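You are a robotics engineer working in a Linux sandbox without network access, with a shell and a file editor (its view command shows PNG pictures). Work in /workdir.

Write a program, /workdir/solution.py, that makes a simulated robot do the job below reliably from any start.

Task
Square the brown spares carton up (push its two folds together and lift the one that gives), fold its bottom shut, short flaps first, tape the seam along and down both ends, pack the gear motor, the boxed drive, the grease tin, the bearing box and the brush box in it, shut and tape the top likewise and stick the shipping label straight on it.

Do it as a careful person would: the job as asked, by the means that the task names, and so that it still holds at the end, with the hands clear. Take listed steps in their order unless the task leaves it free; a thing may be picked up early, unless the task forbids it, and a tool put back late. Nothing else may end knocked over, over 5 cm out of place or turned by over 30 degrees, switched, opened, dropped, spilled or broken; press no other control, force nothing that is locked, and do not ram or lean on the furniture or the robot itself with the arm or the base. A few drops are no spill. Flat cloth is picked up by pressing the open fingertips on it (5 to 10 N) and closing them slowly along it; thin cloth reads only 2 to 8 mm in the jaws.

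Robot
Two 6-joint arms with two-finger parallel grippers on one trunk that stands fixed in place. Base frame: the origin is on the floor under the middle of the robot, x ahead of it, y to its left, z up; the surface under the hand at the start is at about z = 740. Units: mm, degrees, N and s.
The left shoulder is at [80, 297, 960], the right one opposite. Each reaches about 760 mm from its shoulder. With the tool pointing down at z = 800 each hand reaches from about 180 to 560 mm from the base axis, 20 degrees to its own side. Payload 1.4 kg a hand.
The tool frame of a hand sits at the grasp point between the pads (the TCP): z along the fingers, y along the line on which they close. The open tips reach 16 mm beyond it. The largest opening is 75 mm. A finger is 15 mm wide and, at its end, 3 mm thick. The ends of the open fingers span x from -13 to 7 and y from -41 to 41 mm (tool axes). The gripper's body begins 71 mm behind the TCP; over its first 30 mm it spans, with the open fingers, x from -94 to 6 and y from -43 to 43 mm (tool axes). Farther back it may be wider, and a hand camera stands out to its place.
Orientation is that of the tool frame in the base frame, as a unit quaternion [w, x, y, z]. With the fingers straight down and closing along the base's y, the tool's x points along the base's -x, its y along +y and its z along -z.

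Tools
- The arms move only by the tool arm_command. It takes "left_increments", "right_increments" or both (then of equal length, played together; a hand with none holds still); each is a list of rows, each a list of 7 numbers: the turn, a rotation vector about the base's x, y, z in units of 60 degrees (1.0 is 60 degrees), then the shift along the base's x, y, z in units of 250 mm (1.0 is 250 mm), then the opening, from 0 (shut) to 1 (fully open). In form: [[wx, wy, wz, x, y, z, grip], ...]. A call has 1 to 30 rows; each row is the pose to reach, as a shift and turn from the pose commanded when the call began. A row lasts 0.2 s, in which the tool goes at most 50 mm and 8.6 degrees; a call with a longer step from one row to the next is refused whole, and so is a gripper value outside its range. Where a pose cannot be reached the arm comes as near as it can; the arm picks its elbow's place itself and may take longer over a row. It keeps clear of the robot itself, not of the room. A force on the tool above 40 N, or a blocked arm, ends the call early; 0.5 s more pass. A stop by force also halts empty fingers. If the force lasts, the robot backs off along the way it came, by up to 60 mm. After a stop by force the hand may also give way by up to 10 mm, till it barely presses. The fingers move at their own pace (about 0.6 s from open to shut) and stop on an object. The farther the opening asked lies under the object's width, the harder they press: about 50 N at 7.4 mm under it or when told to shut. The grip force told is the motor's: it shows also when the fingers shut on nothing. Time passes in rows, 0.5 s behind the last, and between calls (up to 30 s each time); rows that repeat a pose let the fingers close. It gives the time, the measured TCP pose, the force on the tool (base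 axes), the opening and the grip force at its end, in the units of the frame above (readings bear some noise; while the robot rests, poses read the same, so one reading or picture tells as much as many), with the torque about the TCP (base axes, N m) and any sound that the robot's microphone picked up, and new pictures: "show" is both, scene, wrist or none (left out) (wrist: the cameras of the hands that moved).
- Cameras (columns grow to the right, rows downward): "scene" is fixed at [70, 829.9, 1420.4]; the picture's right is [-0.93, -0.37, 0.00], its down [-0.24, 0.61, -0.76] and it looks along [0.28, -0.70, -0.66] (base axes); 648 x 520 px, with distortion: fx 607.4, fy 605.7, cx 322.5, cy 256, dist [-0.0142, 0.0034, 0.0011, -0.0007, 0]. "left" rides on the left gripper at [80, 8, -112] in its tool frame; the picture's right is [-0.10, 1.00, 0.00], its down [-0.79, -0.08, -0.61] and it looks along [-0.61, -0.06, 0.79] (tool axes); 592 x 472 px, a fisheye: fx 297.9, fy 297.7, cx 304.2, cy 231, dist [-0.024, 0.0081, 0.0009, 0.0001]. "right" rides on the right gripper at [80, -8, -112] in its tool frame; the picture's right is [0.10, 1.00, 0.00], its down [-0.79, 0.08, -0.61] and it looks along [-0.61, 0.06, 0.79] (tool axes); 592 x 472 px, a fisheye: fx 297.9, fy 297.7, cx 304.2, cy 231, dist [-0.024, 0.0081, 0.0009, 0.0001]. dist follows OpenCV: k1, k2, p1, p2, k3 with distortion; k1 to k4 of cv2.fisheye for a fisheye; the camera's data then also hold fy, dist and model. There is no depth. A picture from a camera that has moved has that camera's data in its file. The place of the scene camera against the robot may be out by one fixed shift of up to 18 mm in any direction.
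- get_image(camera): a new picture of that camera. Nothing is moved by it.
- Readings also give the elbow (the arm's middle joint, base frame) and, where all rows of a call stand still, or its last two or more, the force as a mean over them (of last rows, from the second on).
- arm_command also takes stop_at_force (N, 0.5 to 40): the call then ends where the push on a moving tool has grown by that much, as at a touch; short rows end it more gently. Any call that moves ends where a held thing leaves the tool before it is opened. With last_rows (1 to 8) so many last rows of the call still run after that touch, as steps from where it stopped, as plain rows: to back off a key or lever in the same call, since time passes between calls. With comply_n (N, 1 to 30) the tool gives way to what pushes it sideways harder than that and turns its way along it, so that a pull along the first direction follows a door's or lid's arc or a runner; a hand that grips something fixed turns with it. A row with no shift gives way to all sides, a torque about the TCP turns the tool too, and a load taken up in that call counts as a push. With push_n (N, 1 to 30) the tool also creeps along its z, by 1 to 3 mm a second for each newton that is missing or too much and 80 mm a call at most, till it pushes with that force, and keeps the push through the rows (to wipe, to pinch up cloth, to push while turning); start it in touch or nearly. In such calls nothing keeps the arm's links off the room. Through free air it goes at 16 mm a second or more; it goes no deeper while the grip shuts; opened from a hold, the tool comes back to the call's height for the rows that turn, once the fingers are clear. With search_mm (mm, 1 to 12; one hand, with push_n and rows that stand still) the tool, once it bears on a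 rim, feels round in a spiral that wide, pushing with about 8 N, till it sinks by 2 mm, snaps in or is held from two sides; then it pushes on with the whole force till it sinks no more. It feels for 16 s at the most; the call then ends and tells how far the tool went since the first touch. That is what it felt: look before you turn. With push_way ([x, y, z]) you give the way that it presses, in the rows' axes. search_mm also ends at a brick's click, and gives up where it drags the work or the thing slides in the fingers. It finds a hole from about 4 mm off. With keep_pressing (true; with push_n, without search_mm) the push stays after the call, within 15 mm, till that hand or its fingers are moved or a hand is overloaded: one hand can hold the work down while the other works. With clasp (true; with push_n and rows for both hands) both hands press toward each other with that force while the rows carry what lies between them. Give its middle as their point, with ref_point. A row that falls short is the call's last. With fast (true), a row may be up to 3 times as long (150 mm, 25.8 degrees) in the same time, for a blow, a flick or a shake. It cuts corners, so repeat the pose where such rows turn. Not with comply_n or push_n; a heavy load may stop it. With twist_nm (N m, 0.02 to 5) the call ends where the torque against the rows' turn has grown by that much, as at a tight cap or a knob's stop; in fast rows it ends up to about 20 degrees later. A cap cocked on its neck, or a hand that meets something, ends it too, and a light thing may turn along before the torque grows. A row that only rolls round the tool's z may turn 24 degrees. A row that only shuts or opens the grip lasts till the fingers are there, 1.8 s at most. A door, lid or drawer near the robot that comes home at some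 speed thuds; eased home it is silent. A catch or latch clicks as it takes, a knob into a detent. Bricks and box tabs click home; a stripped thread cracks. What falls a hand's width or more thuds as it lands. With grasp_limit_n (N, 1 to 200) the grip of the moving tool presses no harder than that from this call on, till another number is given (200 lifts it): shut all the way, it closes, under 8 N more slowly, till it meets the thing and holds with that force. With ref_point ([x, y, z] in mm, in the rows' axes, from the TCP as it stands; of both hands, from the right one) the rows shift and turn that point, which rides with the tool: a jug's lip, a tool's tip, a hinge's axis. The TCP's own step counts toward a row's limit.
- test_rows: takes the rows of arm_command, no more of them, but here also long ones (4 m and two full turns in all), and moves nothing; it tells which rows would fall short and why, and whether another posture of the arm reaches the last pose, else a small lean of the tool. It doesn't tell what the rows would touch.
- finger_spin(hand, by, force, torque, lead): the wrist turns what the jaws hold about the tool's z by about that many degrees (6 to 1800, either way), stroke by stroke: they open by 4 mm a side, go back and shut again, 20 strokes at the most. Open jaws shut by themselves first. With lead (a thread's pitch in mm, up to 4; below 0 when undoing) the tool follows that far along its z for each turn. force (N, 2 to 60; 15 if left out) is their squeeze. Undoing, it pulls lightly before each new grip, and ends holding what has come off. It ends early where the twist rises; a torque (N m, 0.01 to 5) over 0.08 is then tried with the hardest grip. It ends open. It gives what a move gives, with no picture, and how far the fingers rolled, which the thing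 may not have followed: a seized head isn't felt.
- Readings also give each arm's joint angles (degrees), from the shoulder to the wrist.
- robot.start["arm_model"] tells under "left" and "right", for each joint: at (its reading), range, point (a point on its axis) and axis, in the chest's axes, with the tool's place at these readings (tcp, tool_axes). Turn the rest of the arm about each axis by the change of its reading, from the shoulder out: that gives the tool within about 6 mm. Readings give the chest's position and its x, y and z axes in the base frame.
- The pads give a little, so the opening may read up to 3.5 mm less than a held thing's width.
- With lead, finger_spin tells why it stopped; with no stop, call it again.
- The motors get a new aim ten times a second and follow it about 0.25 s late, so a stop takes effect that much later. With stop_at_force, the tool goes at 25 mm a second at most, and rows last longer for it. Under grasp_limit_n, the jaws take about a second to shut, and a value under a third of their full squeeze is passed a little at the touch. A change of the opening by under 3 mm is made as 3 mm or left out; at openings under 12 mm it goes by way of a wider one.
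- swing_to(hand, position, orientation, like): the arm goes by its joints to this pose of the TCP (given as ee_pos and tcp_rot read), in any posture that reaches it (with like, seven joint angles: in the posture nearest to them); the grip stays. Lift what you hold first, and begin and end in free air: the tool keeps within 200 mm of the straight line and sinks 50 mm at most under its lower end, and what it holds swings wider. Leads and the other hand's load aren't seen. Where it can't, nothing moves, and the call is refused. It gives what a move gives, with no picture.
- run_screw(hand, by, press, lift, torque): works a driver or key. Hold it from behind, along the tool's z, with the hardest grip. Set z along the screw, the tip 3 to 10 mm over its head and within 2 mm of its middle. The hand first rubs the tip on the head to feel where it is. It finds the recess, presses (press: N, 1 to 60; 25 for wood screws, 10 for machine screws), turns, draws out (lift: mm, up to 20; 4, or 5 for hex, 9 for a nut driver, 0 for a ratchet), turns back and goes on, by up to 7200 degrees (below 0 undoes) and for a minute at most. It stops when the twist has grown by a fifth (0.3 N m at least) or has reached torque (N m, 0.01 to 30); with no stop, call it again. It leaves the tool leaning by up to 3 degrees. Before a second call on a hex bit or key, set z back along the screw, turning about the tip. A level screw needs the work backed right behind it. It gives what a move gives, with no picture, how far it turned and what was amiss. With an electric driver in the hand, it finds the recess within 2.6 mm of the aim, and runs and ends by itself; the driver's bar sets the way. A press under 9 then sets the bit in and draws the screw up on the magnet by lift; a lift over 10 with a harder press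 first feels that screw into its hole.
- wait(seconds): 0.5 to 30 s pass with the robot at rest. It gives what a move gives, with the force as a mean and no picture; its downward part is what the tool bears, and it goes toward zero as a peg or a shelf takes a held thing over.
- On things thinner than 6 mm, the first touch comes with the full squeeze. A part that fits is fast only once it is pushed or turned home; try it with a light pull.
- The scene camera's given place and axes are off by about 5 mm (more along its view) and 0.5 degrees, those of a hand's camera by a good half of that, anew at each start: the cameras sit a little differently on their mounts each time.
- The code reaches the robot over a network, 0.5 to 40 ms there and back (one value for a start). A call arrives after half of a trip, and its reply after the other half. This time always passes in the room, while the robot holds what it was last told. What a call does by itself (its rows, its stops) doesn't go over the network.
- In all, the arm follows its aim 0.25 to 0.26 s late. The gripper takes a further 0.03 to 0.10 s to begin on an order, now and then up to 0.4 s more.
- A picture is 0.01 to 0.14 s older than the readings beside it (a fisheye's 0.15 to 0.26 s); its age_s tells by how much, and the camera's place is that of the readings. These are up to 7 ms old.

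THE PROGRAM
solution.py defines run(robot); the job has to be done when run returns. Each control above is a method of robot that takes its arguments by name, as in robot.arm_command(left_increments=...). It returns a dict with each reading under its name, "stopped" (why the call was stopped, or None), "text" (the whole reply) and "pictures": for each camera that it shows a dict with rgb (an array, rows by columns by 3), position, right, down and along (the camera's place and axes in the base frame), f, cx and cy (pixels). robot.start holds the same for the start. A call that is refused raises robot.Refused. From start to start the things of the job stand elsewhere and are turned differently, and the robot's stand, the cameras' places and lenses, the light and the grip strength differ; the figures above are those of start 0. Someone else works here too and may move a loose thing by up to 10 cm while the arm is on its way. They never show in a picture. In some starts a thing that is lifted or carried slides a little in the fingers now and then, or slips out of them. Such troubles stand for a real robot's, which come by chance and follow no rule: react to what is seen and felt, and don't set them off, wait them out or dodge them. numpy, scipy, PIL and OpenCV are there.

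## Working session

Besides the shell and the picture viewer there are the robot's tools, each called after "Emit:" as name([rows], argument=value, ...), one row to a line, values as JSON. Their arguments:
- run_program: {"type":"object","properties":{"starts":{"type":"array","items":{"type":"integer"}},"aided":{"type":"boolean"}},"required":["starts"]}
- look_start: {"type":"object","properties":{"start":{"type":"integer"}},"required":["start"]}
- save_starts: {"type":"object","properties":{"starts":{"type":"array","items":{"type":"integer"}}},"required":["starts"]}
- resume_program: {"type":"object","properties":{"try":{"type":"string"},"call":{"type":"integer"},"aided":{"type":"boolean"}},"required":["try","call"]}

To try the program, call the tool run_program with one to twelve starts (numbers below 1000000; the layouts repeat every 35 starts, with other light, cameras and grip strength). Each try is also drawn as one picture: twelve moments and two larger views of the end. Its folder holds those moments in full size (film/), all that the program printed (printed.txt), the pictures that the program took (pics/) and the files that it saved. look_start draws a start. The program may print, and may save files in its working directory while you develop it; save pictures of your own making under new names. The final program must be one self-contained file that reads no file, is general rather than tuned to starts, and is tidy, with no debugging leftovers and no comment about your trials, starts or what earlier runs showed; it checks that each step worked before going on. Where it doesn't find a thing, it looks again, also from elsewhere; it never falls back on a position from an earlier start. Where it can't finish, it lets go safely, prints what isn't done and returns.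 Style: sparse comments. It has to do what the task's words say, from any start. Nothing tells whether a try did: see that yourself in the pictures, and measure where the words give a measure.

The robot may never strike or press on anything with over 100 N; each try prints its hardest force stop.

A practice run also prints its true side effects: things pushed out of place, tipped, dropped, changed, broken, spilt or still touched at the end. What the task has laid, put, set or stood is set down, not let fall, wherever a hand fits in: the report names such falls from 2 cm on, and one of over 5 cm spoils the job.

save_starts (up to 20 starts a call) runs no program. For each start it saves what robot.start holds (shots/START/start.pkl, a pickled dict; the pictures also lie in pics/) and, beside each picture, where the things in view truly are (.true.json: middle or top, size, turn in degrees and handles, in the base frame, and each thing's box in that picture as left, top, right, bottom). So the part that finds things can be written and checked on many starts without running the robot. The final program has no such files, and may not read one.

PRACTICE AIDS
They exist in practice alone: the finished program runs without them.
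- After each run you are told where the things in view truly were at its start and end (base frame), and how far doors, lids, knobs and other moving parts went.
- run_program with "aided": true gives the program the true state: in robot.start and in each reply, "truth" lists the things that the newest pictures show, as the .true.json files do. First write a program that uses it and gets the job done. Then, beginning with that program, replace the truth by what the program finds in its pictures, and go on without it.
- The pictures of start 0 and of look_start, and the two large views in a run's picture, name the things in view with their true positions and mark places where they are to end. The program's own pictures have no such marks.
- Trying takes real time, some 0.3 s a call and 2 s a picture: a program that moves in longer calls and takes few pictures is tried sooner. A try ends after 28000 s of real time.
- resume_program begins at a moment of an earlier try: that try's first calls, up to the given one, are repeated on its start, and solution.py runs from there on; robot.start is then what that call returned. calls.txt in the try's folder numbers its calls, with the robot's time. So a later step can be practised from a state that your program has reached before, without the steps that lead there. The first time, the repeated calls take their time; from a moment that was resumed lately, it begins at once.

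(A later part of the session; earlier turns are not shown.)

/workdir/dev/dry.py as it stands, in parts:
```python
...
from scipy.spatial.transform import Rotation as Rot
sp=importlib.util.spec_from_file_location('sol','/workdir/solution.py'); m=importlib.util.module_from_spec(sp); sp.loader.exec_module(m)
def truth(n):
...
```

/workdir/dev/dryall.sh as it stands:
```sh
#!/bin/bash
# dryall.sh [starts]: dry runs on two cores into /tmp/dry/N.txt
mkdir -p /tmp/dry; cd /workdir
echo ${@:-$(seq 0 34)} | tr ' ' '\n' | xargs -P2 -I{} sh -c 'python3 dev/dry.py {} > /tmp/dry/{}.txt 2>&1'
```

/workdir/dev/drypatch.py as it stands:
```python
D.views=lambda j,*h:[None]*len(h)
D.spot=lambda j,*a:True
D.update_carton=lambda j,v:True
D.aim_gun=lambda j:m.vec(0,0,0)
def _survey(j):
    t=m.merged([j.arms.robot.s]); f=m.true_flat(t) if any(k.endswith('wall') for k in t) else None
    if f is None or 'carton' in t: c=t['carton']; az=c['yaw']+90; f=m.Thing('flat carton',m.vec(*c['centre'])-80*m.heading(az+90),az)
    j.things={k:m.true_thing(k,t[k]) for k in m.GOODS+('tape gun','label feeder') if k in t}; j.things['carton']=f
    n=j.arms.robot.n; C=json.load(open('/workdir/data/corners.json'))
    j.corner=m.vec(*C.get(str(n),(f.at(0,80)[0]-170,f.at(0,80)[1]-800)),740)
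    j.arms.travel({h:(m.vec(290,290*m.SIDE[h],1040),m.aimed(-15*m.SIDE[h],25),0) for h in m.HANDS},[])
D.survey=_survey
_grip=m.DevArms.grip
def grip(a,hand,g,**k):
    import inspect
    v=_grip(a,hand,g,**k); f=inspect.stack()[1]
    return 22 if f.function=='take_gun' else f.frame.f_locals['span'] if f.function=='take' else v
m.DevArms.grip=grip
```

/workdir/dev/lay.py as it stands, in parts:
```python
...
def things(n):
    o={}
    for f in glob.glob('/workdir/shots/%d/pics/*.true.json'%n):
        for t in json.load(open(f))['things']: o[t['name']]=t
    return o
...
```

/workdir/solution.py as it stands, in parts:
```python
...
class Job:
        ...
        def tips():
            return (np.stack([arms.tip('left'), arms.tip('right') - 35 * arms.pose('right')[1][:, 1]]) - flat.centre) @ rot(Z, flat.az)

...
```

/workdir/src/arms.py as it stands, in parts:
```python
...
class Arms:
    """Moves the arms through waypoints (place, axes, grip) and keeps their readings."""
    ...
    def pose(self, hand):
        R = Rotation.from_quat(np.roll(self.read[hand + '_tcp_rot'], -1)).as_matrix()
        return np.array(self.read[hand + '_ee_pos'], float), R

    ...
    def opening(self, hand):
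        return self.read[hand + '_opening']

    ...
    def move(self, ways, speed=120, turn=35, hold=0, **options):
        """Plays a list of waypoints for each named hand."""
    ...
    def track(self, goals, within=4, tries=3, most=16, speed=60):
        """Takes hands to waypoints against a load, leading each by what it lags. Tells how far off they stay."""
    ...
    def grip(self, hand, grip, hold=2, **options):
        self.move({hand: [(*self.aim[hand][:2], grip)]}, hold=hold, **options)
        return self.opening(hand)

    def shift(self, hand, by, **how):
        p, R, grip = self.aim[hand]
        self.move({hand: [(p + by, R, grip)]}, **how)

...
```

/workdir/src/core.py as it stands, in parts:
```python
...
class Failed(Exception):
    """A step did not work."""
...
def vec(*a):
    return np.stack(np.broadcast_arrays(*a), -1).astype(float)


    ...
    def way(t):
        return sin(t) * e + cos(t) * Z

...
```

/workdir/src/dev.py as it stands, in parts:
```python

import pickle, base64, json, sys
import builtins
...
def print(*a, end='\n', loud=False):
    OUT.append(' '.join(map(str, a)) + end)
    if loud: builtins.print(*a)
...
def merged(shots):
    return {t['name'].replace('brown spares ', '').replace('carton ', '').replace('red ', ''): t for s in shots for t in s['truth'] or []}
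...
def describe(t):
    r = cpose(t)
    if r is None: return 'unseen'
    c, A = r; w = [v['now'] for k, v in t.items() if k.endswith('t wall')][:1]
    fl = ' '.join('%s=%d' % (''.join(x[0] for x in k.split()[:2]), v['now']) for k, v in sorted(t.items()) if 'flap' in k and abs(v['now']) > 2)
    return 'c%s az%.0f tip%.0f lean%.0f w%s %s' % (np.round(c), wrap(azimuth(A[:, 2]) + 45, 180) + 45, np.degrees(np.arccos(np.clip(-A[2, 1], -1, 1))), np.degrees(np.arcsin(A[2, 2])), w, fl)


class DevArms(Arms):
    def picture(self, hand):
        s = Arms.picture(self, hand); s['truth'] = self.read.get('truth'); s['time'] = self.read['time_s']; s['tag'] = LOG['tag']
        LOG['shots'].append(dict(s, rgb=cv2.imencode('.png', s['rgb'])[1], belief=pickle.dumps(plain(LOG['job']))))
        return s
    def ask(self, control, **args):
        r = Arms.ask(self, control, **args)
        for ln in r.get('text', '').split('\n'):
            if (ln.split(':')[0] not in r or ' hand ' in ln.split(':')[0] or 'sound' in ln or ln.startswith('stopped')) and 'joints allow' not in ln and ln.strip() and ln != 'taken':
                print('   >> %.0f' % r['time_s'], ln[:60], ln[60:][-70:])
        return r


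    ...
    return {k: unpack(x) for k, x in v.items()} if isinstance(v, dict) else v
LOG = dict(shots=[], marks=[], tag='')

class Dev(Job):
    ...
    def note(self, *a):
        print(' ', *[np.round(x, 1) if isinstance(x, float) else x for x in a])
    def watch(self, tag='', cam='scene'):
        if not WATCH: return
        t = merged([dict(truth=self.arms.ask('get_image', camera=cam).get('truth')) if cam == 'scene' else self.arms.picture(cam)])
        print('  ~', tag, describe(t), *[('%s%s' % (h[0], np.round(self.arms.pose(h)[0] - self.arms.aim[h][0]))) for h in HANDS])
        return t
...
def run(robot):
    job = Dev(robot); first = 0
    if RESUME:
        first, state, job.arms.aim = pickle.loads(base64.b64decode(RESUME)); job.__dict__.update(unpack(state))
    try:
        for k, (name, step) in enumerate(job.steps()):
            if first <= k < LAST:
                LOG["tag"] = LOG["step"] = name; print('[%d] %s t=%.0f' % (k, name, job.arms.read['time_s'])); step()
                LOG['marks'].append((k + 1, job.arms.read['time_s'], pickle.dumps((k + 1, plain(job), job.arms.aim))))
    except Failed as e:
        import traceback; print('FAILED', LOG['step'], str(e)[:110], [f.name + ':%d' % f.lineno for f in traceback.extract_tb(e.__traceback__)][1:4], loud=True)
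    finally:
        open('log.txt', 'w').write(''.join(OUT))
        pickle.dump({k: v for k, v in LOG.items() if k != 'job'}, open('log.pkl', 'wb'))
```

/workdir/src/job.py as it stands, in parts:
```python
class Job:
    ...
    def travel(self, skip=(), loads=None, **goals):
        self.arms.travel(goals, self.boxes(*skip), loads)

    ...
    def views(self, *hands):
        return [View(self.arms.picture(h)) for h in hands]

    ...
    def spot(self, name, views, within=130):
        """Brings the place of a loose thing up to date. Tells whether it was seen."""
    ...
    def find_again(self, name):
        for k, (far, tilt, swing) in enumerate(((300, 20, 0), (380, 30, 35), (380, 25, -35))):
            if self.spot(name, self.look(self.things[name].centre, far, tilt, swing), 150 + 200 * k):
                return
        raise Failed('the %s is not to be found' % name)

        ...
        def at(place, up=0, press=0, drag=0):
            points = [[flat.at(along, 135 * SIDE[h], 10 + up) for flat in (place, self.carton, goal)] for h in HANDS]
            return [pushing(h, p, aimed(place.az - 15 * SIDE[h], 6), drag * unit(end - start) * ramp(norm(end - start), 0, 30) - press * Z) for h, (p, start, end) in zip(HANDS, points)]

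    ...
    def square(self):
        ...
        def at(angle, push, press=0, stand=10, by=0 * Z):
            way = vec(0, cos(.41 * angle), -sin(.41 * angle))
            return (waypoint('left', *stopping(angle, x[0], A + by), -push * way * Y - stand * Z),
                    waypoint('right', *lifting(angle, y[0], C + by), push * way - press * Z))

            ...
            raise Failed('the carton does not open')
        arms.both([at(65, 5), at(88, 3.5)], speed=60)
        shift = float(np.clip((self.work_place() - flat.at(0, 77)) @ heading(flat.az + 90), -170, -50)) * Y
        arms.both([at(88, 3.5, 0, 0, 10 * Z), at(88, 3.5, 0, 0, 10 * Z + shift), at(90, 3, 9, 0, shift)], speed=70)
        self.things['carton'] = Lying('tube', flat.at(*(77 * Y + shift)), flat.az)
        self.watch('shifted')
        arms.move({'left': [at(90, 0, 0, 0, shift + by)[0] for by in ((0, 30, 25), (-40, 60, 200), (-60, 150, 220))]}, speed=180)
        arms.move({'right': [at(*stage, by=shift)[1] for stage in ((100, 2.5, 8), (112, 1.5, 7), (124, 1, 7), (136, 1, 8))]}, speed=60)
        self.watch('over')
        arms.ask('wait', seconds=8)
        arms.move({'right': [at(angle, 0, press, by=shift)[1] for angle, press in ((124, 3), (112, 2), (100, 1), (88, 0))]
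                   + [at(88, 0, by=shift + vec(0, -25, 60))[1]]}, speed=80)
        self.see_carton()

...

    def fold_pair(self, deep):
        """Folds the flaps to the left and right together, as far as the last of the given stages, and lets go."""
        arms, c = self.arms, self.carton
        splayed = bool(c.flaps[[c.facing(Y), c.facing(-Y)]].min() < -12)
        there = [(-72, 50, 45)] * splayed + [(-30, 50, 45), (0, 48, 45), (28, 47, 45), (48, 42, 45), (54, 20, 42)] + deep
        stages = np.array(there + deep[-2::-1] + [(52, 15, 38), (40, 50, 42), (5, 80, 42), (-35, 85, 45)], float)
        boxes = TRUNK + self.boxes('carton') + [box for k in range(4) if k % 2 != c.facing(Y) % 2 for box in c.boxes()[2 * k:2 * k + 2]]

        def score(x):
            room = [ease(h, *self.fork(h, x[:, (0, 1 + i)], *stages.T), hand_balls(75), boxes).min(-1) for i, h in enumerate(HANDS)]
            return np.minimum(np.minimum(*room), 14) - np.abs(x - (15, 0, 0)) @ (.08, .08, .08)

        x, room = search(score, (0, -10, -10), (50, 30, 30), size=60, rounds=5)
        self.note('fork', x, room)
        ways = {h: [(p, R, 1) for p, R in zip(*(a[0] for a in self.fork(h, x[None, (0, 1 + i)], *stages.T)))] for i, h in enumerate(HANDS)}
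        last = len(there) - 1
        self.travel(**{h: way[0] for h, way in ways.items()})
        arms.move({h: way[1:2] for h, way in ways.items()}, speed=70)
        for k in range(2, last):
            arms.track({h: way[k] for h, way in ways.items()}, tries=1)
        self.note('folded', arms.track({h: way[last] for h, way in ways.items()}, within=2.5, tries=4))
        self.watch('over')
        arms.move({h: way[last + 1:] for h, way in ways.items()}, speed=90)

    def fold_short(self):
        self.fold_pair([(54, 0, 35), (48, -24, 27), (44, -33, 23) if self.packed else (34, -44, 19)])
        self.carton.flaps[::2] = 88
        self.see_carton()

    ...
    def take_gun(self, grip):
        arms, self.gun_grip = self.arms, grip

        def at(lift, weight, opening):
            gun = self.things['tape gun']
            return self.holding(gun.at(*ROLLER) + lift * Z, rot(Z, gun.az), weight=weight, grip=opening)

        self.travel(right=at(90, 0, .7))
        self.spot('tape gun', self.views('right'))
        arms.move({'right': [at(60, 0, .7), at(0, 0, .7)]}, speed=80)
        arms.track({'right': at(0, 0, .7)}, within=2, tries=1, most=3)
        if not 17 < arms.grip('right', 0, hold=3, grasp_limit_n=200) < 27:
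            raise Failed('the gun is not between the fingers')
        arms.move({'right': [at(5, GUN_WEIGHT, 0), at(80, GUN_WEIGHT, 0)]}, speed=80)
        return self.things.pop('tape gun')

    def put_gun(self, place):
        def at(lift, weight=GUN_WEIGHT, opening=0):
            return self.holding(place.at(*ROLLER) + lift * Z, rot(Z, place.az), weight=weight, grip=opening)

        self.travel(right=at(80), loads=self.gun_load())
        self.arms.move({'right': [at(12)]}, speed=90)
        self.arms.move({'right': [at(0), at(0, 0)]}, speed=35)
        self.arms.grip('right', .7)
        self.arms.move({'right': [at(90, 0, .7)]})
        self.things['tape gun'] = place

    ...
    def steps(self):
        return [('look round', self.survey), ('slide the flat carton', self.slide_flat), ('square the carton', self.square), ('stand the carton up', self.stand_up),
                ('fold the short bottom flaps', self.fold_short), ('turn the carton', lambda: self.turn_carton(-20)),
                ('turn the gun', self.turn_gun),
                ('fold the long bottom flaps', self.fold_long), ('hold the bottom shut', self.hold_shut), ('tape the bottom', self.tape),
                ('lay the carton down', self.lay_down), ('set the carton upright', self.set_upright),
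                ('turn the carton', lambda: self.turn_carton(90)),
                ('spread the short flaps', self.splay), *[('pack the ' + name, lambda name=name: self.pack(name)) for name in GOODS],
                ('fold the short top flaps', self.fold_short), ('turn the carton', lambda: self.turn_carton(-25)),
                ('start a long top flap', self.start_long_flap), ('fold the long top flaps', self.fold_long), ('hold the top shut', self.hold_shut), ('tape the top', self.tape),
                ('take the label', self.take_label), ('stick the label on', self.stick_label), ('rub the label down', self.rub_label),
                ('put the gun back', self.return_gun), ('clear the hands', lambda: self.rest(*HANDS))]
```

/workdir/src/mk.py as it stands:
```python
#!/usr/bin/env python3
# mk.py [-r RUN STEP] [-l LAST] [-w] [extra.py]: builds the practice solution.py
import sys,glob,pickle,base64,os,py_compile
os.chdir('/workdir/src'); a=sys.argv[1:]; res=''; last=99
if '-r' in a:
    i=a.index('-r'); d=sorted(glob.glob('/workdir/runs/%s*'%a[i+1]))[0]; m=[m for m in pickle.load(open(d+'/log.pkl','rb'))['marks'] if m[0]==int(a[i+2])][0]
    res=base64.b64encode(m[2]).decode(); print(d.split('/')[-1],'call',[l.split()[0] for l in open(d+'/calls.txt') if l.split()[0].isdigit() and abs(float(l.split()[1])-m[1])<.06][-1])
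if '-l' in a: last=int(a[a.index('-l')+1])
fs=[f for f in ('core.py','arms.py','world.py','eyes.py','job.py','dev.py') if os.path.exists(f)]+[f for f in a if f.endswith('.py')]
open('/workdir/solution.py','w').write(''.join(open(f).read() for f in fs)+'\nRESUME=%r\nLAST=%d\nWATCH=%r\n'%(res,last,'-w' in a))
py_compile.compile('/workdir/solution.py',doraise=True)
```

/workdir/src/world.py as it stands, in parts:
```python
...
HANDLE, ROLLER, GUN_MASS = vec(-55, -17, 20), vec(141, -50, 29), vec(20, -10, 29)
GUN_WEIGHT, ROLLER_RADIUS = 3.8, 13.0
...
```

Emit:
run_program(starts=[0,13], aided=true)

```text
start 0: the program ran to its end; ended at 143 s after 81 calls; force stops 0; side effects: none; picture: runs/100_start0/film.png
truly, at the start (base frame, mm): brown spares carton middle [306.0, 88.0, 742.0], turned -78.0 degrees; gear motor middle [311.0, -376.0, 760.0], turned 22.0 degrees; brown spares carton inside top [262.0, 80.0, 823.0], turned -78.0 degrees; boxed drive middle [294.0, 433.0, 756.0], turned -154.0 degrees; grease tin middle [425.0, -377.0, 760.0], turned 178.0 degrees; bearing box middle [464.0, 373.0, 754.0], turned 94.0 degrees; brush box middle [532.0, 153.0, 751.0], turned 51.0 degrees; shipping label middle [555.0, 337.0, 815.0], turned -98.0 degrees; brown spares carton left wall middle [299.0, 123.0, 748.0], turned to 2.0 degrees (shut 90.0, open 0.0); brown spares carton left top flap middle [384.0, 140.0, 748.0], turned to 0.0 degrees (shut 90.0, open 0.0); brown spares carton left bottom flap middle [213.0, 105.0, 748.0], turned to 0.0 degrees (shut 90.0, open 0.0); brown spares carton front top flap middle [395.0, 107.0, 742.0], turned to 0.0 degrees (shut 90.0, open 0.0); brown spares carton front bottom flap middle [216.0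, 70.0, 742.0], turned to 0.0 degrees (shut 90.0, open 0.0); red tape gun middle [453.0, -222.0, 769.0], turned 10.0 degrees; label feeder middle [581.0, 334.0, 777.0], turned -98.0 degrees; brown spares carton right bottom flap middle [259.0, -120.0, 745.0], turned to -0.0 degrees (shut 90.0, open 0.0)
truly, at the end (base frame, mm): brown spares carton middle [358.0, -72.0, 871.0], turned -22.0 degrees; gear motor middle [311.0, -376.0, 760.0], turned 22.0 degrees; brown spares carton inside top [389.0, 3.0, 916.0], turned -22.0 degrees; boxed drive middle [294.0, 433.0, 756.0], turned -154.0 degrees; grease tin middle [425.0, -377.0, 760.0], turned 178.0 degrees; bearing box middle [464.0, 373.0, 754.0], turned 94.0 degrees; brush box middle [532.0, 153.0, 751.0], turned 51.0 degrees; shipping label middle [555.0, 337.0, 815.0], turned -98.0 degrees; red tape gun middle [450.0, -236.0, 769.0], turned 9.0 degrees; brown spares carton back bottom flap middle [423.0, 77.0, 963.0], turned to 1.3 degrees (shut 90.0, open 0.0); brown spares carton left bottom flap middle [320.0, 31.0, 923.0], turned to 83.0 degrees (shut 90.0, open 0.0); brown spares carton front top flap middle [358.0, -71.0, 780.0], turned to 1.4 degrees (shut 90.0, open 0.0); brown spares carton front bottom flap middle [357.0, -73.0, 963.0], turned to -1.4 degrees (shut 90.0, open 0.0); brown spares carton right wall middle [499.0, -42.0, 871.0], turned to 88.5 degrees (shut 90.0, open 0.0); brown spares carton right top flap middle [499.0, -42.0, 784.0], turned to -0.0 degrees (shut 90.0, open 0.0); brown spares carton back wall middle [424.0, 78.0, 871.0], turned to 91.5 degrees (shut 90.0, open 0.0)
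truly, parts that move: brown spares carton left wall turns from 90 (shut) to 0 (open) degrees: 2 at the start, 2 to 135 on the way, 88.5 at the end; brown spares carton left top flap turns from 90 (shut) to 0 (open) degrees: 0 at the start, 0 to 0 on the way, -0 at the end; brown spares carton left bottom flap turns from 90 (shut) to 0 (open) degrees: 0 at the start, 0 to 150 on the way, 83 at the end; brown spares carton front top flap turns from 90 (shut) to 0 (open) degrees: 0 at the start, 0 to 2.5 on the way, 1.4 at the end; brown spares carton front bottom flap turns from 90 (shut) to 0 (open) degrees: 0 at the start, -2.4 to 1.3 on the way, -1.4 at the end; brown spares carton right bottom flap turns from 90 (shut) to 0 (open) degrees: -0 at the start, -0 to 144.5 on the way, 80 at the end; brown spares carton back bottom flap turns from 90 (shut) to 0 (open) degrees: 0 at the start, -1.1 to 2.5 on the way, 1.3 at the end; brown spares carton right wall turns from 90 (shut) to 0 (open) degrees: 2 at the start, 2 to 135 on the way, 88.5 at the end
FAILED turn the gun stopped in row 7 (right hand): the held thing left the tool; the commanded pose is now the measured one ['turn_gun:1297', 'take_gun:1259', 'move:301']

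start 13: the program ran to its end; ended at 170 s after 94 calls; force stops 1, the hardest at 44 N; side effects: so carton back bottom is still touched; so carton front bottom is still touched; picture: runs/100_start13/film.png
truly, at the start (base frame, mm): brown spares carton middle [435.0, 30.0, 742.0], turned -90.0 degrees; gear motor middle [345.0, -478.0, 760.0], turned -80.0 degrees; brown spares carton inside top [390.0, 30.0, 823.0], turned -90.0 degrees; boxed drive middle [335.0, 216.0, 756.0], turned -87.0 degrees; grease tin middle [563.0, -484.0, 760.0], turned 57.0 degrees; bearing box middle [395.0, 381.0, 754.0], turned 145.0 degrees; brush box middle [440.0, 295.0, 751.0], turned 152.0 degrees; shipping label middle [555.0, 245.0, 815.0], turned -90.0 degrees; brown spares carton left bottom flap middle [348.0, 65.0, 748.0], turned to 0.0 degrees (shut 90.0, open 0.0); brown spares carton left wall middle [435.0, 65.0, 748.0], turned to 2.0 degrees (shut 90.0, open 0.0); brown spares carton front bottom flap middle [344.0, 30.0, 742.0], turned to 0.0 degrees (shut 90.0, open 0.0); red tape gun middle [459.0, -346.0, 769.0], turned 10.0 degrees; label feeder middle [581.0, 245.0, 777.0], turned -90.0 degrees; brown spares carton left top flap middle [522.0, 65.0, 748.0], turned to 0.0 degrees (shut 90.0, open 0.0); brown spares carton front top flap middle [526.0, 30.0, 742.0], turned to 0.0 degrees (shut 90.0, open 0.0); brown spares carton right bottom flap middle [348.0, -165.0, 745.0], turned to -0.0 degrees (shut 90.0, open 0.0)
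truly, at the end (base frame, mm): brown spares carton middle [360.0, -73.0, 871.0], turned -20.0 degrees; gear motor middle [345.0, -478.0, 760.0], turned -80.0 degrees; brown spares carton inside top [388.0, 4.0, 916.0], turned -20.0 degrees; boxed drive middle [329.0, 216.0, 756.0], turned -87.0 degrees; grease tin middle [563.0, -484.0, 760.0], turned 57.0 degrees; bearing box middle [395.0, 381.0, 754.0], turned 145.0 degrees; brush box middle [440.0, 295.0, 751.0], turned 152.0 degrees; shipping label middle [555.0, 245.0, 815.0], turned -90.0 degrees; brown spares carton front bottom flap middle [362.0, -69.0, 963.0], turned to 5.6 degrees (shut 90.0, open 0.0); brown spares carton back bottom flap middle [418.0, 76.0, 963.0], turned to 6.3 degrees (shut 90.0, open 0.0); brown spares carton back wall middle [420.0, 80.0, 871.0], turned to 91.3 degrees (shut 90.0, open 0.0); brown spares carton left bottom flap middle [317.0, 30.0, 928.0], turned to 76.5 degrees (shut 90.0, open 0.0); brown spares carton right bottom flap middle [462.0, -22.0, 922.0], turned to 84.8 degrees (shut 90.0, open 0.0); brown spares carton front top flap middle [360.0, -73.0, 780.0], turned to -1.1 degrees (shut 90.0, open 0.0); brown spares carton left wall middle [280.0, 44.0, 871.0], turned to 88.7 degrees (shut 90.0, open 0.0); brown spares carton back top flap middle [419.0, 79.0, 780.0], turned to 1.5 degrees (shut 90.0, open 0.0)
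truly, parts that move: brown spares carton left bottom flap turns from 90 (shut) to 0 (open) degrees: 0 at the start, 0 to 137.5 on the way, 76.5 at the end; brown spares carton left wall turns from 90 (shut) to 0 (open) degrees: 2 at the start, 2 to 135 on the way, 88.7 at the end; brown spares carton front bottom flap turns from 90 (shut) to 0 (open) degrees: 0 at the start, -0.6 to 11.1 on the way, 5.6 at the end; brown spares carton left top flap turns from 90 (shut) to 0 (open) degrees: 0 at the start, 0 to 0 on the way, 0 at the end; brown spares carton front top flap turns from 90 (shut) to 0 (open) degrees: 0 at the start, -2 to 2.1 on the way, -1.1 at the end; brown spares carton right bottom flap turns from 90 (shut) to 0 (open) degrees: -0 at the start, -0 to 154.3 on the way, 84.8 at the end; brown spares carton back bottom flap turns from 90 (shut) to 0 (open) degrees: 0 at the start, -10.1 to 13 on the way, 6.3 at the end; brown spares carton right wall turns from 90 (shut) to 0 (open) degrees: 2 at the start, 2 to 135 on the way, 88.5 at the end
FAILED fold the long bottom flaps stopped in row 3 (right hand): the force on the tool passed its limit at 44 N (the readings are from after the ['fold_long:1207', 'fold_pair:1150', 'track:318']
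```

```bash
cd /workdir; cat runs/100_start0/log.txt | cut -c1-220 | tail -28; cat runs/100_start13/log.txt | cut -c1-220 | tail -32
```

```text
  corner [ 204. -640.] flat(-6,2,0) tape(-4,4,1) labe(-2,6,0) boxe(-2,10,0) bear(-4,8,0) brus(-3,6,-3) grea(-2,1,0) gear(-7,6,-5)
[1] slide the flat carton t=4
  slide [343.  107.9   0.1   8.4  -4.5   9.5 -13.4] -5.5 from [317.2  12. ] 12.0
  dragged [array([ 48.8, 135.5,   8.2]), array([  37.8, -137.7,   13.6])]
    fit flat carton 0.86;  seen moved [-2. -6.] -1 flat(-6,5,0) sh0 [] | c[345. 102. 733.] az15 tip78 lean51 w[2.0] 
[2] square the carton t=21
  square [ 8. -5.] 23.8 [ 9.4 -5. ] 15.0
    fit flat carton 0.84;  seen moved [4. 5.] 1 flat(-3,10,1) sh0 [] | c[347.  98. 746.] az-1 tip90 lean61 w[2.0] 
  opened 8 379.9 25.2
  ~ shifted c[345.  26. 824.] az6 tip90 lean88 w[85.8]  l[-1.  5. -2.] r[ 9.  3. 26.]
  ~ over c[341.  62. 786.] az-9 tip86 lean71 w[135.0]  l[-1. -0. -1.] r[11. 13. 37.]
    fit tube 0.97;  seen moved [ -2. -16.] 0 tube(-1,1,0) sh1 [] | c[343.  -3. 824.] az-5 tip90 lean90 w[91.9] 
[3] stand the carton up t=63
  stand {'left': (array([35.4, -0. ]), np.float64(10.993791580200195)), 'right': (array([35.8,  0. ]), np.float64(10.91578483581543))}
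    fit carton 0.85;  seen moved [-1.  1.] -2 cart(-5,4,2) sh-4 [-0.  2. -1. -2.] | c[389.  -2. 871.] az86 tip0 lean0 w[85.7] 
[4] fold the short bottom flaps t=89
  fork [27.7 -0.1  0.7] 12.9
  folded 2.7
  ~ over c[387.  -1. 871.] az88 tip0 lean0 w[89.7] lb=149 rb=144 l[ -0. -14.   2.] r[ 3. 14.  4.]
    fit carton 0.86;  seen moved [-1. -2.] 0 cart(-4,1,0) sh-0 [85.  3. 81. -2.] | c[387.  -1. 871.] az88 tip0 lean-0 w[89.5] lb=83 rb=80
[5] turn the carton t=111
  turn 12.7 left 160.0
    fit carton 0.89;  seen moved [9. 4.] -2 cart(3,3,1) sh-2 [82.  2. 79. -4.] | c[391.   3. 871.] az-23 tip0 lean-0 w[88.5] lb=83 rb=80
[6] turn the gun t=132
  park [ 352.5 -552.1   34.9] 64.9
  spot moved [  6. -11.] -4 tape(2,-7,-2)
   >> 144 stopped in row 7 (right hand): the held thing left the tool;  the commanded pose is now the measured one
FAILED turn the gun stopped in row 7 (right hand): the held thing left the tool; the commanded pose is now the measured one ['turn_gun:1297', 'take_gun:1259', 'move:301']
[0] look round t=0
  corner [ 252. -736.] flat(-3,5,1) tape(-1,5,1) labe(0,6,0) boxe(-1,3,1) bear(-4,6,2) brus(-2,5,0) grea(-3,6,0) gear(-3,7,4)
[1] slide the flat carton t=5
  slide [373.5 -38.9  -8.1  11.4  -2.9  15.6  -5. ] -14.7 from [431.7 -46.3] 0.5
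  dragged [array([ -3.1, 136.2,   9.2]), array([   4.1, -135.2,   13.5])]
    fit flat carton 0.92;  seen moved [10. -1.] 2 flat(-2,6,1) sh0 [] | c[387. -50. 739.] az-25 tip101 lean54 w[2.0] 
[2] square the carton t=22
  square [18.4  4.3] 15.0 [18.2 -5. ] 15.0
    fit flat carton 0.77;  seen moved [ 4. -3.] 2 flat(2,3,2) sh0 [] | c[384. -58. 728.] az-7 tip90 lean70 w[2.0] 
  opened 8 382.2 23.9
  ~ shifted c[384.  -3. 824.] az1 tip90 lean88 w[84.9]  l[ 0.  9. -3.] r[16.  5. 32.]
  ~ over c[388.  43. 786.] az-15 tip87 lean71 w[135.0]  l[ 0. -1.  2.] r[17. 27. 43.]
    fit tube 0.95;  seen moved [ -9. -15.] -1 tube(1,5,1) sh1 [] | c[380. -35. 824.] az-13 tip90 lean89 w[91.9] 
[3] stand the carton up t=63
  stand {'left': (array([40.3, -0. ]), np.float64(14.995948476418167)), 'right': (array([40.2,  0. ]), np.float64(15.010097976363053))}
   >> 74 stopped in row 15 (right hand): the held thing left the tool ; the commanded pose is now the measured one
    fit carton 0.86;  seen moved [-14.   6.] -2 cart(0,2,0) sh-0 [-0.  0.  4. -5.] | c[371.   4. 871.] az88 tip0 lean-0 w[89.3] bb=-2
[4] fold the short bottom flaps t=91
  fork [24.7  1.1  1.4] 13.0
  folded 3.2
  ~ over c[367.  11. 872.] az88 tip0 lean-0 w[91.4] lb=137 rb=154 l[ -0. -16.   4.] r[ 6. 15.  5.]
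    fit carton 0.88;  seen moved [-6.  2.] 0 cart(-3,1,0) sh-1 [78.  1. 84. -3.] | c[368.   7. 871.] az88 tip0 lean0 w[89.5] bb=-2 lb=76 rb=85
[5] turn the carton t=119
  turn 12.7 left 160.0
    fit carton 0.91;  seen moved [ 3. -6.] 2 cart(4,4,1) sh-1 [87. -2. 77. -0.] | c[383. -10. 871.] az-19 tip0 lean-0 w[88.5] bb=-2 lb=76 rb=84
[6] turn the gun t=141
  park [ 336.6 -636.    25. ] 64.3
  spot moved [  2. -12.] 3 tape(1,-7,4)
[7] fold the long bottom flaps t=160
  fork [13.6 10.   0.4] 13.1
   >> 170 stopped in row 3 (right hand): the force on the tool passed  s are from after the stop); the commanded pose is now the measured one
FAILED fold the long bottom flaps stopped in row 3 (right hand): the force on the tool passed its limit at 44 N (the readings are from after the ['fold_long:1207', 'fold_pair:1150', 'track:318']
```

```bash
cd /workdir; ls -la --time-style=full-iso runs/100_start0 runs/100_start13 | cut -c30-; ls -la --time-style=full-iso runs/100_start13/pics | sed -n '4p;$p' | cut -c30-; tail -8 runs/100_start0/calls.txt; cat dev/sh.py; python3 dev/sh.py 3 0.7 100_start0:-2:99 2>&1 | tail -3
```

```text
 4096 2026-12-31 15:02:19.383556985 +0000 .
 4096 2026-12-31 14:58:00.515547523 +0000 ..
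 1743 1970-01-01 00:00:00.000000000 +0000 calls.txt
 4096 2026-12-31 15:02:19.371556984 +0000 film
74719 1970-01-01 00:00:00.000000000 +0000 film.png
89563 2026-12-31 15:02:10.591556663 +0000 log.pkl
 2117 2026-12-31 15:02:10.589839817 +0000 log.txt
 4096 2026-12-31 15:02:02.350661708 +0000 pics
  171 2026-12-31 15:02:10.587556663 +0000 printed.txt
95390 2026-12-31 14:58:00.520254852 +0000 solution.py



 4096 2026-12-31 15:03:07.903558758 +0000 .
 4096 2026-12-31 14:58:00.515547523 +0000 ..
 2042 1970-01-01 00:00:00.000000000 +0000 calls.txt
 4096 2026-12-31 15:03:07.891558758 +0000 film
10117 1970-01-01 00:00:00.000000000 +0000 film.png
33848 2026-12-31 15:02:36.711557618 +0000 log.pkl
 2369 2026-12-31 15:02:36.710207860 +0000 log.txt
 4096 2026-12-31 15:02:07.627830634 +0000 pics
  195 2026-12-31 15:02:36.707557618 +0000 printed.txt
95390 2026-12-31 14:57:55.014092680 +0000 solution.py
70 1970-01-01 00:00:00.000000000 +0000 000_left.json
93 1970-01-01 00:00:00.000000000 +0000 100_right.png
74 132.2 s get_image
75 132.3 s get_image
76 136.7 s arm_command
77 136.7 s get_image
78 139.2 s arm_command
79 139.9 s arm_command
80 141.6 s arm_command
81 143.5 s arm_command
#!/usr/bin/env python3
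# sh.py COLS SCALE RUN[:i:j] ... : hand pictures from the logs
import sys,glob,pickle,cv2,numpy as np
ims=[]
for a in sys.argv[3:]:
    r,*ij=a.split(':')
    for d in sorted(glob.glob('/workdir/runs/%s*'%r if '_' not in r else '/workdir/runs/'+r)):
        L=list(enumerate(pickle.load(open(d+'/log.pkl','rb'))['shots']))
        if len(ij)==1: L=[l for l in L if l[1]['tag']==ij[0]]
        elif ij: L=L[slice(*[int(x) if x else None for x in ij])]
        for k,s in L:
            im=cv2.resize(cv2.imdecode(s['rgb'],1)[::-1,::-1,::-1],None,fx=float(sys.argv[2]),fy=float(sys.argv[2]),interpolation=cv2.INTER_AREA if float(sys.argv[2])<1 else cv2.INTER_CUBIC)
            cv2.putText(im,'%s %d %s %s'%(d.split('/')[-1].replace('start',''),k,s['hand'][0],s['tag']),(4,14),0,.45,(0,255,255),1); ims.append(im)
c=int(sys.argv[1])
while len(ims)%c: ims.append(ims[0]*0)
cv2.imwrite('/tmp/m.png',np.vstack([np.hstack(ims[i:i+c]) for i in range(0,len(ims),c)]))
```

View /workdir/runs/100_start0/film.png

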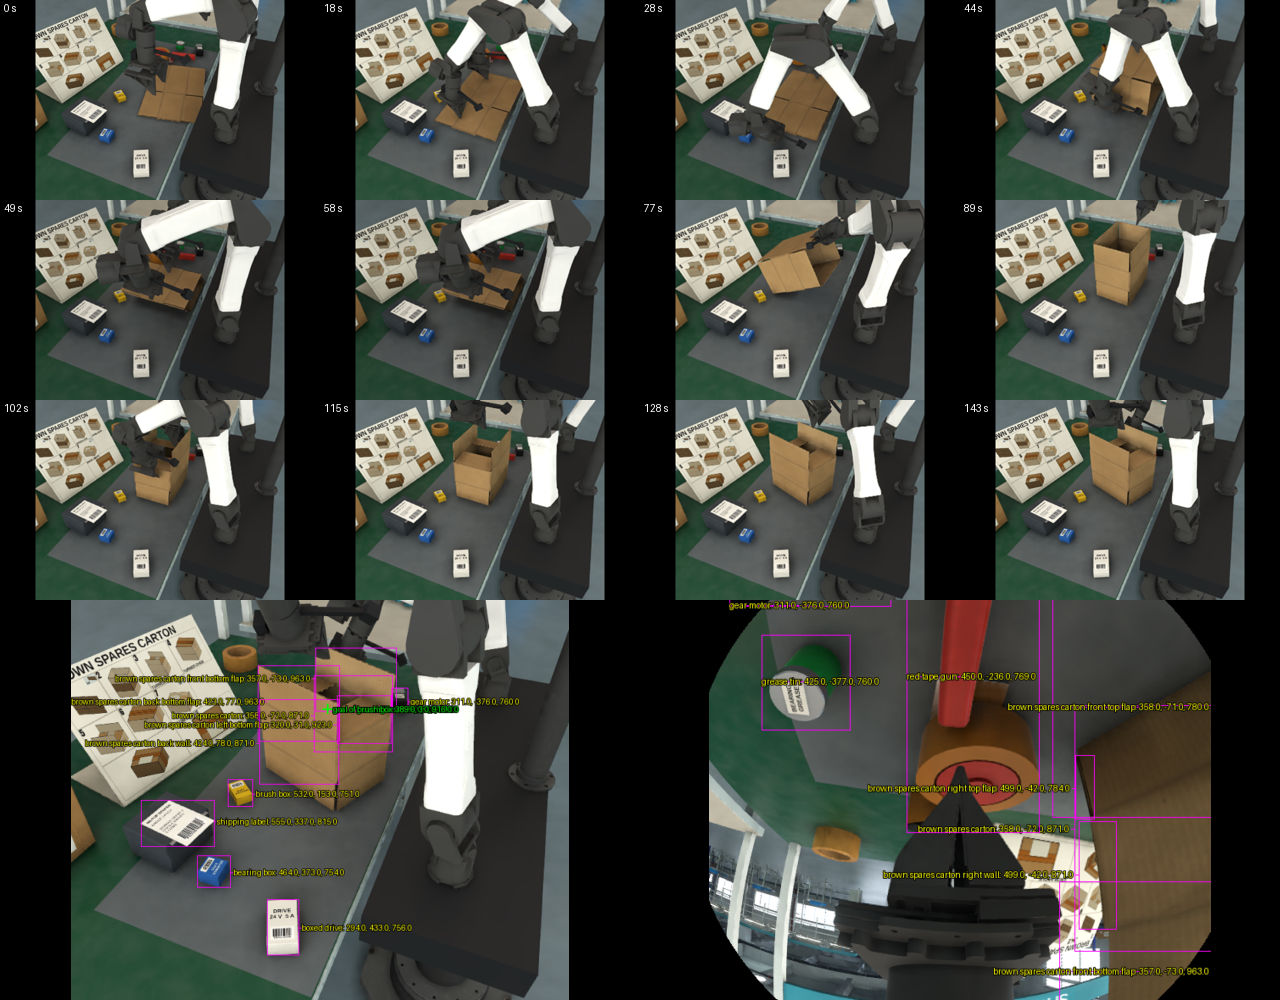

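```bash
cd /workdir/src; python3 - <<'EOF'
d=open('dev.py').read()
d=d.replace('''        r = Arms.ask(self, control, **args)
''','''        t0 = time.time(); r = Arms.ask(self, control, **args); LOG['wall'][control] = LOG['wall'].get(control, 0) + time.time() - t0
''')
d=d.replace("import pickle, base64, json, sys","import pickle, base64, json, sys, time")
d=d.replace("LOG = dict(shots=[], marks=[], tag='')","LOG = dict(shots=[], marks=[], tag='', wall={}, step='')")
d=d.replace('''    finally:
''','''    finally:
        print('wall', {k: round(v) for k, v in LOG['wall'].items()}, 'cpu %.0f' % time.process_time())
''')
open('dev.py','w').write(d)
EOF
cat > /tmp/x.py <<'EOF'


def run(robot):
    job = Dev(robot); a = job.arms
    def say(tag):
        t = merged([a.picture('right')]); g = t.get('tape gun', {})
        print(tag, a.pose('right')[0], a.opening('right'), a.read['right_finger_force'], a.read['right_contact_force'], g.get('centre'), g.get('handles'), g.get('yaw'), loud=True)
    say('start')
    a.aim['right'] = (*a.aim['right'][:2], 0)
    try:
        for k in range(9):
            a.shift('right', 10 * Z, speed=50); say(k)
    except Failed as e:
        print(e, loud=True); say('end')
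    pickle.dump({k: v for k, v in LOG.items() if k != 'job'}, open('log.pkl', 'wb'))
EOF
./mk.py /tmp/x.py
```

```text
(no output)
```

Emit:
resume_program(try="100_start0", call=80, aided=true)

```text
start 0: the program ran to its end; ended at 149 s after 19 calls; force stops 0; side effects: so gun is still touched; picture: runs/101_start0/film.png
truly, at the start (base frame, mm): brown spares carton middle [306.0, 88.0, 742.0], turned -78.0 degrees; gear motor middle [311.0, -376.0, 760.0], turned 22.0 degrees; brown spares carton inside top [262.0, 80.0, 823.0], turned -78.0 degrees; boxed drive middle [294.0, 433.0, 756.0], turned -154.0 degrees; grease tin middle [425.0, -377.0, 760.0], turned 178.0 degrees; bearing box middle [464.0, 373.0, 754.0], turned 94.0 degrees; brush box middle [532.0, 153.0, 751.0], turned 51.0 degrees; shipping label middle [555.0, 337.0, 815.0], turned -98.0 degrees; brown spares carton left wall middle [299.0, 123.0, 748.0], turned to 2.0 degrees (shut 90.0, open 0.0); brown spares carton left top flap middle [384.0, 140.0, 748.0], turned to 0.0 degrees (shut 90.0, open 0.0); brown spares carton left bottom flap middle [213.0, 105.0, 748.0], turned to 0.0 degrees (shut 90.0, open 0.0); brown spares carton front top flap middle [395.0, 107.0, 742.0], turned to 0.0 degrees (shut 90.0, open 0.0); brown spares carton front bottom flap middle [216.0, 70.0, 742.0], turned to 0.0 degrees (shut 90.0, open 0.0); red tape gun middle [453.0, -222.0, 769.0], turned 10.0 degrees; label feeder middle [581.0, 334.0, 777.0], turned -98.0 degrees; brown spares carton right bottom flap middle [259.0, -120.0, 745.0], turned to -0.0 degrees (shut 90.0, open 0.0)
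truly, at the end (base frame, mm): brown spares carton middle [358.0, -72.0, 871.0], turned -22.0 degrees; gear motor middle [311.0, -376.0, 760.0], turned 22.0 degrees; brown spares carton inside top [389.0, 3.0, 916.0], turned -22.0 degrees; boxed drive middle [294.0, 433.0, 756.0], turned -154.0 degrees; grease tin middle [425.0, -377.0, 760.0], turned 178.0 degrees; bearing box middle [464.0, 373.0, 754.0], turned 94.0 degrees; brush box middle [532.0, 153.0, 751.0], turned 51.0 degrees; shipping label middle [555.0, 337.0, 815.0], turned -98.0 degrees; red tape gun middle [422.0, -234.0, 815.0], turned 10.0 degrees; brown spares carton back bottom flap middle [423.0, 77.0, 963.0], turned to 1.3 degrees (shut 90.0, open 0.0); brown spares carton left bottom flap middle [320.0, 31.0, 923.0], turned to 83.0 degrees (shut 90.0, open 0.0); brown spares carton front top flap middle [358.0, -71.0, 780.0], turned to 1.4 degrees (shut 90.0, open 0.0); brown spares carton front bottom flap middle [357.0, -73.0, 963.0], turned to -1.4 degrees (shut 90.0, open 0.0); brown spares carton back wall middle [424.0, 78.0, 871.0], turned to 91.5 degrees (shut 90.0, open 0.0); brown spares carton left wall middle [283.0, 47.0, 871.0], turned to 88.5 degrees (shut 90.0, open 0.0); brown spares carton right bottom flap middle [462.0, -26.0, 925.0], turned to 80.0 degrees (shut 90.0, open 0.0)
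truly, parts that move: brown spares carton left wall turns from 90 (shut) to 0 (open) degrees: 2 at the start, 2 to 135 on the way, 88.5 at the end; brown spares carton left top flap turns from 90 (shut) to 0 (open) degrees: 0 at the start, 0 to 0 on the way, -0 at the end; brown spares carton left bottom flap turns from 90 (shut) to 0 (open) degrees: 0 at the start, 0 to 150 on the way, 83 at the end; brown spares carton front top flap turns from 90 (shut) to 0 (open) degrees: 0 at the start, 0 to 2.5 on the way, 1.4 at the end; brown spares carton front bottom flap turns from 90 (shut) to 0 (open) degrees: 0 at the start, -2.4 to 1.3 on the way, -1.4 at the end; brown spares carton right bottom flap turns from 90 (shut) to 0 (open) degrees: -0 at the start, -0 to 144.5 on the way, 80 at the end; brown spares carton back bottom flap turns from 90 (shut) to 0 (open) degrees: 0 at the start, -1.1 to 2.5 on the way, 1.3 at the end; brown spares carton right wall turns from 90 (shut) to 0 (open) degrees: 2 at the start, 2 to 135 on the way, 88.5 at the end
start [ 402.  -252.9  759.5] 21.8 49.5 [-0.8, 1.4, 1.8] [455.0, -227.0, 770.0] [[366.0, -261.0, 769.0]] 10.0
0 [ 397.5 -255.   761.9] 21.8 50.0 [1.1, 0.4, -2.6] [450.0, -229.0, 771.0] [[361.0, -263.0, 771.0]] 10.0
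1 [ 388.2 -256.2  767.8] 21.8 49.8 [0.3, 0.0, -3.8] [440.0, -230.0, 775.0] [[352.0, -264.0, 778.0]] 10.0
2 [ 395.1 -255.4  785.4] 21.6 47.3 [-0.7, 0.3, -2.7] [436.0, -232.0, 769.0] [[347.0, -265.0, 769.0]] 10.0
3 [ 390.7 -256.6  788.6] 21.8 50.0 [0.9, 0.9, -4.6] [432.0, -233.0, 772.0] [[343.0, -266.0, 773.0]] 10.0
4 [ 382.7 -257.6  794.8] 21.8 50.4 [-1.4, 0.2, -4.6] [423.0, -234.0, 777.0] [[334.0, -267.0, 781.0]] 10.0
5 [ 380.8 -257.2  804.7] 21.8 49.9 [-1.6, -0.2, -4.6] [421.0, -234.0, 786.0] [[332.0, -267.0, 791.0]] 10.0
6 [ 381.9 -257.8  814.8] 21.8 50.1 [-0.5, 0.4, -5.5] [422.0, -234.0, 796.0] [[333.0, -267.0, 801.0]] 10.0
7 [ 381.9 -258.4  824.9] 21.8 50.1 [2.2, 1.1, -4.9] [422.0, -234.0, 806.0] [[333.0, -267.0, 811.0]] 10.0
8 [ 382. -258.  834.] 21.8 50.5 [-0.3, -0.6, -4.9] [422.0, -234.0, 815.0] [[333.0, -267.0, 820.0]] 10.0
```

```bash
cd /workdir/src; python3 - <<'EOF'
j=open('job.py').read()
a=j.index("        self.travel(right=at(90, 0, .7))")
b=j.index("    def put_gun")
j=j[:a]+'''        for _ in range(4):
            self.travel(right=at(90, 0, .7))
            try:
                if not self.spot('tape gun', self.views('right'), 30):
                    raise Failed('the gun has moved')
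                arms.move({'right': [at(60, 0, .7), at(0, 0, .7)]}, speed=70)
                arms.track({'right': at(0, 0, .7)}, within=2, tries=1, most=3)
                if not 17 < arms.grip('right', 0, hold=3, grasp_limit_n=200) < 27:
                    raise Failed('the gun is not between the fingers')
                self.watch('gripped', 'right')
                arms.move({'right': [at(5, GUN_WEIGHT, 0), at(80, GUN_WEIGHT, 0)]}, speed=80)
                self.watch('lifted', 'right')
                return self.things.pop('tape gun')
            except Failed as e:
                self.note('AGAIN', e)
                arms.grip('right', .7)
                arms.move({'right': [at(90, 0, .7)]})
                self.find_again('tape gun')
        raise Failed('the gun cannot be picked up')

'''+j[b:]
j=j.replace("('turn the gun', self.turn_gun),\n","('turn the gun', self.turn_gun), ('start a long bottom flap', self.start_long_flap),\n")
j=j.replace("    def fold_pair(self, deep):","    def fold_pair(self, deep, dwell=.5):")
j=j.replace("""        self.watch('over')
        arms.move({h: way[last + 1:]""","""        arms.ask('wait', seconds=dwell)
        self.watch('over')
        arms.move({h: way[last + 1:]""")
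j=j.replace("if self.packed else (34, -44, 19)])","if self.packed else (34, -44, 19)], 5)")
open('job.py','w').write(j)
d=open('dev.py').read()
d=d.replace('''        print('  ~', tag, describe(t), *[''','''        if cam == 'right' and 'handles' in t.get('tape gun', {}):
            g = t['tape gun']; p, R = self.arms.pose('right'); G = R @ self.gun_grip.T
            print('  ~', tag, 'gun in hand: centre', (vec(*g['centre']) - p) @ G + HANDLE - 29 * Z, 'handle', (vec(*g['handles'][0]) - p) @ G + HANDLE - vec(-93.4, -17, 29), self.arms.opening('right'), self.arms.read['right_finger_force']); return t
        print('  ~', tag, describe(t), *[''')
open('dev.py','w').write(d)
EOF
./mk.py -w; cd ..; dev/dryall.sh 0 13 2 7 8 9; grep -h "REACH\|FAILED\|== start\|sim " /tmp/dry/{0,13,2,7,8,9}.txt | cut -c1-150
```

```text
== start 0
FAILED square the carton the carton does not open ['square:1041']
  sim 68 s, cpu 1 s
== start 13
  !! REACH ('tape the top', 'right') -2 [237.  75. 914.] [ 73.  24. 158. -90. 101. -43.]
  sim 748 s, cpu 27 s
== start 2
FAILED square the carton the carton does not open ['square:1041']
  sim 80 s, cpu 1 s
== start 7
FAILED square the carton the carton does not open ['square:1041']
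  sim 64 s, cpu 1 s
== start 8
  !! REACH ('stand the carton up', 'left') 0 [510.  34. 980.] [ 19.  59.  24.  83.  39. -59.]
  !! REACH ('pack the grease tin', 'right') 2 [ 659. -449.  870.] [-14.  69.  27.  49.  89.  -1.]
  !! REACH ('tape the top', 'right') -1 [310.  75. 909.] [ 59.  29. 151. -89.  87. -43.]
  sim 761 s, cpu 32 s
== start 9
FAILED square the carton the carton does not open ['square:1041']
  !! REACH ('slide the flat carton', 'right') 0 [491. -37. 809.] [31. 75. 24. 76. 92. 16.]
  sim 72 s, cpu 1 s
```

```bash
cd /workdir; python3 - <<'EOF'
d=open('dev/dry.py').read()
d=d.replace("sp=importlib.util.spec_from_file_location('sol','/workdir/solution.py'); m=importlib.util.module_from_spec(sp); sp.loader.exec_module(m)",
"import types; m=types.ModuleType('sol'); sys.modules['sol']=m; exec(compile(open('/workdir/solution.py').read().replace('*tips())) > 14','*tips())) > -999'),'/workdir/solution.py','exec'),m.__dict__)")
open('dev/dry.py','w').write(d)
EOF
dev/dryall.sh 0 2 7 9; grep -h "REACH\|FAILED\|== start\|sim " /tmp/dry/{0,2,7,9}.txt | cut -c1-150
```

```text
== start 0
  !! REACH ('stand the carton up', 'left') 0 [466.  16. 994.] [ 30.  53.  24.  88.  63. -56.]
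  !! REACH ('tape the top', 'right') -2 [237.  75. 914.] [ 73.  24. 158. -90. 101. -43.]
  sim 743 s, cpu 29 s
== start 2
  !! REACH ('square the carton', 'left') 0 [439. 363. 941.] [-20.  44.  59.  88.  56. -33.]
  !! REACH ('stand the carton up', 'left') 0 [517.  79. 984.] [ 15.  57.  24.  88.  42. -67.]
  !! REACH ('tape the top', 'right') 0 [302. 131. 900.] [ 69.  39. 138. -88. 101. -56.]
  sim 764 s, cpu 31 s
== start 7
  !! REACH ('tape the top', 'right') -2 [237.  75. 914.] [ 73.  24. 158. -90. 101. -43.]
  sim 735 s, cpu 28 s
== start 9
  !! REACH ('slide the flat carton', 'right') 0 [491. -37. 809.] [31. 75. 24. 76. 92. 16.]
  !! REACH ('stand the carton up', 'left') 0 [511.  46. 982.] [ 18.  59.  24.  84.  39. -61.]
  !! REACH ('pack the grease tin', 'right') 0 [ 600. -347.  820.] [-5. 73. 24. 68. 88. -5.]
  !! REACH ('pack the bearing box', 'left') 0 [483. 515. 821.] [-26.  74.  24.  86.  85. -37.]
  !! REACH ('tape the top', 'right') -1 [308.  88. 912.] [ 61.  31. 148. -89.  88. -43.]
  sim 755 s, cpu 29 s
```

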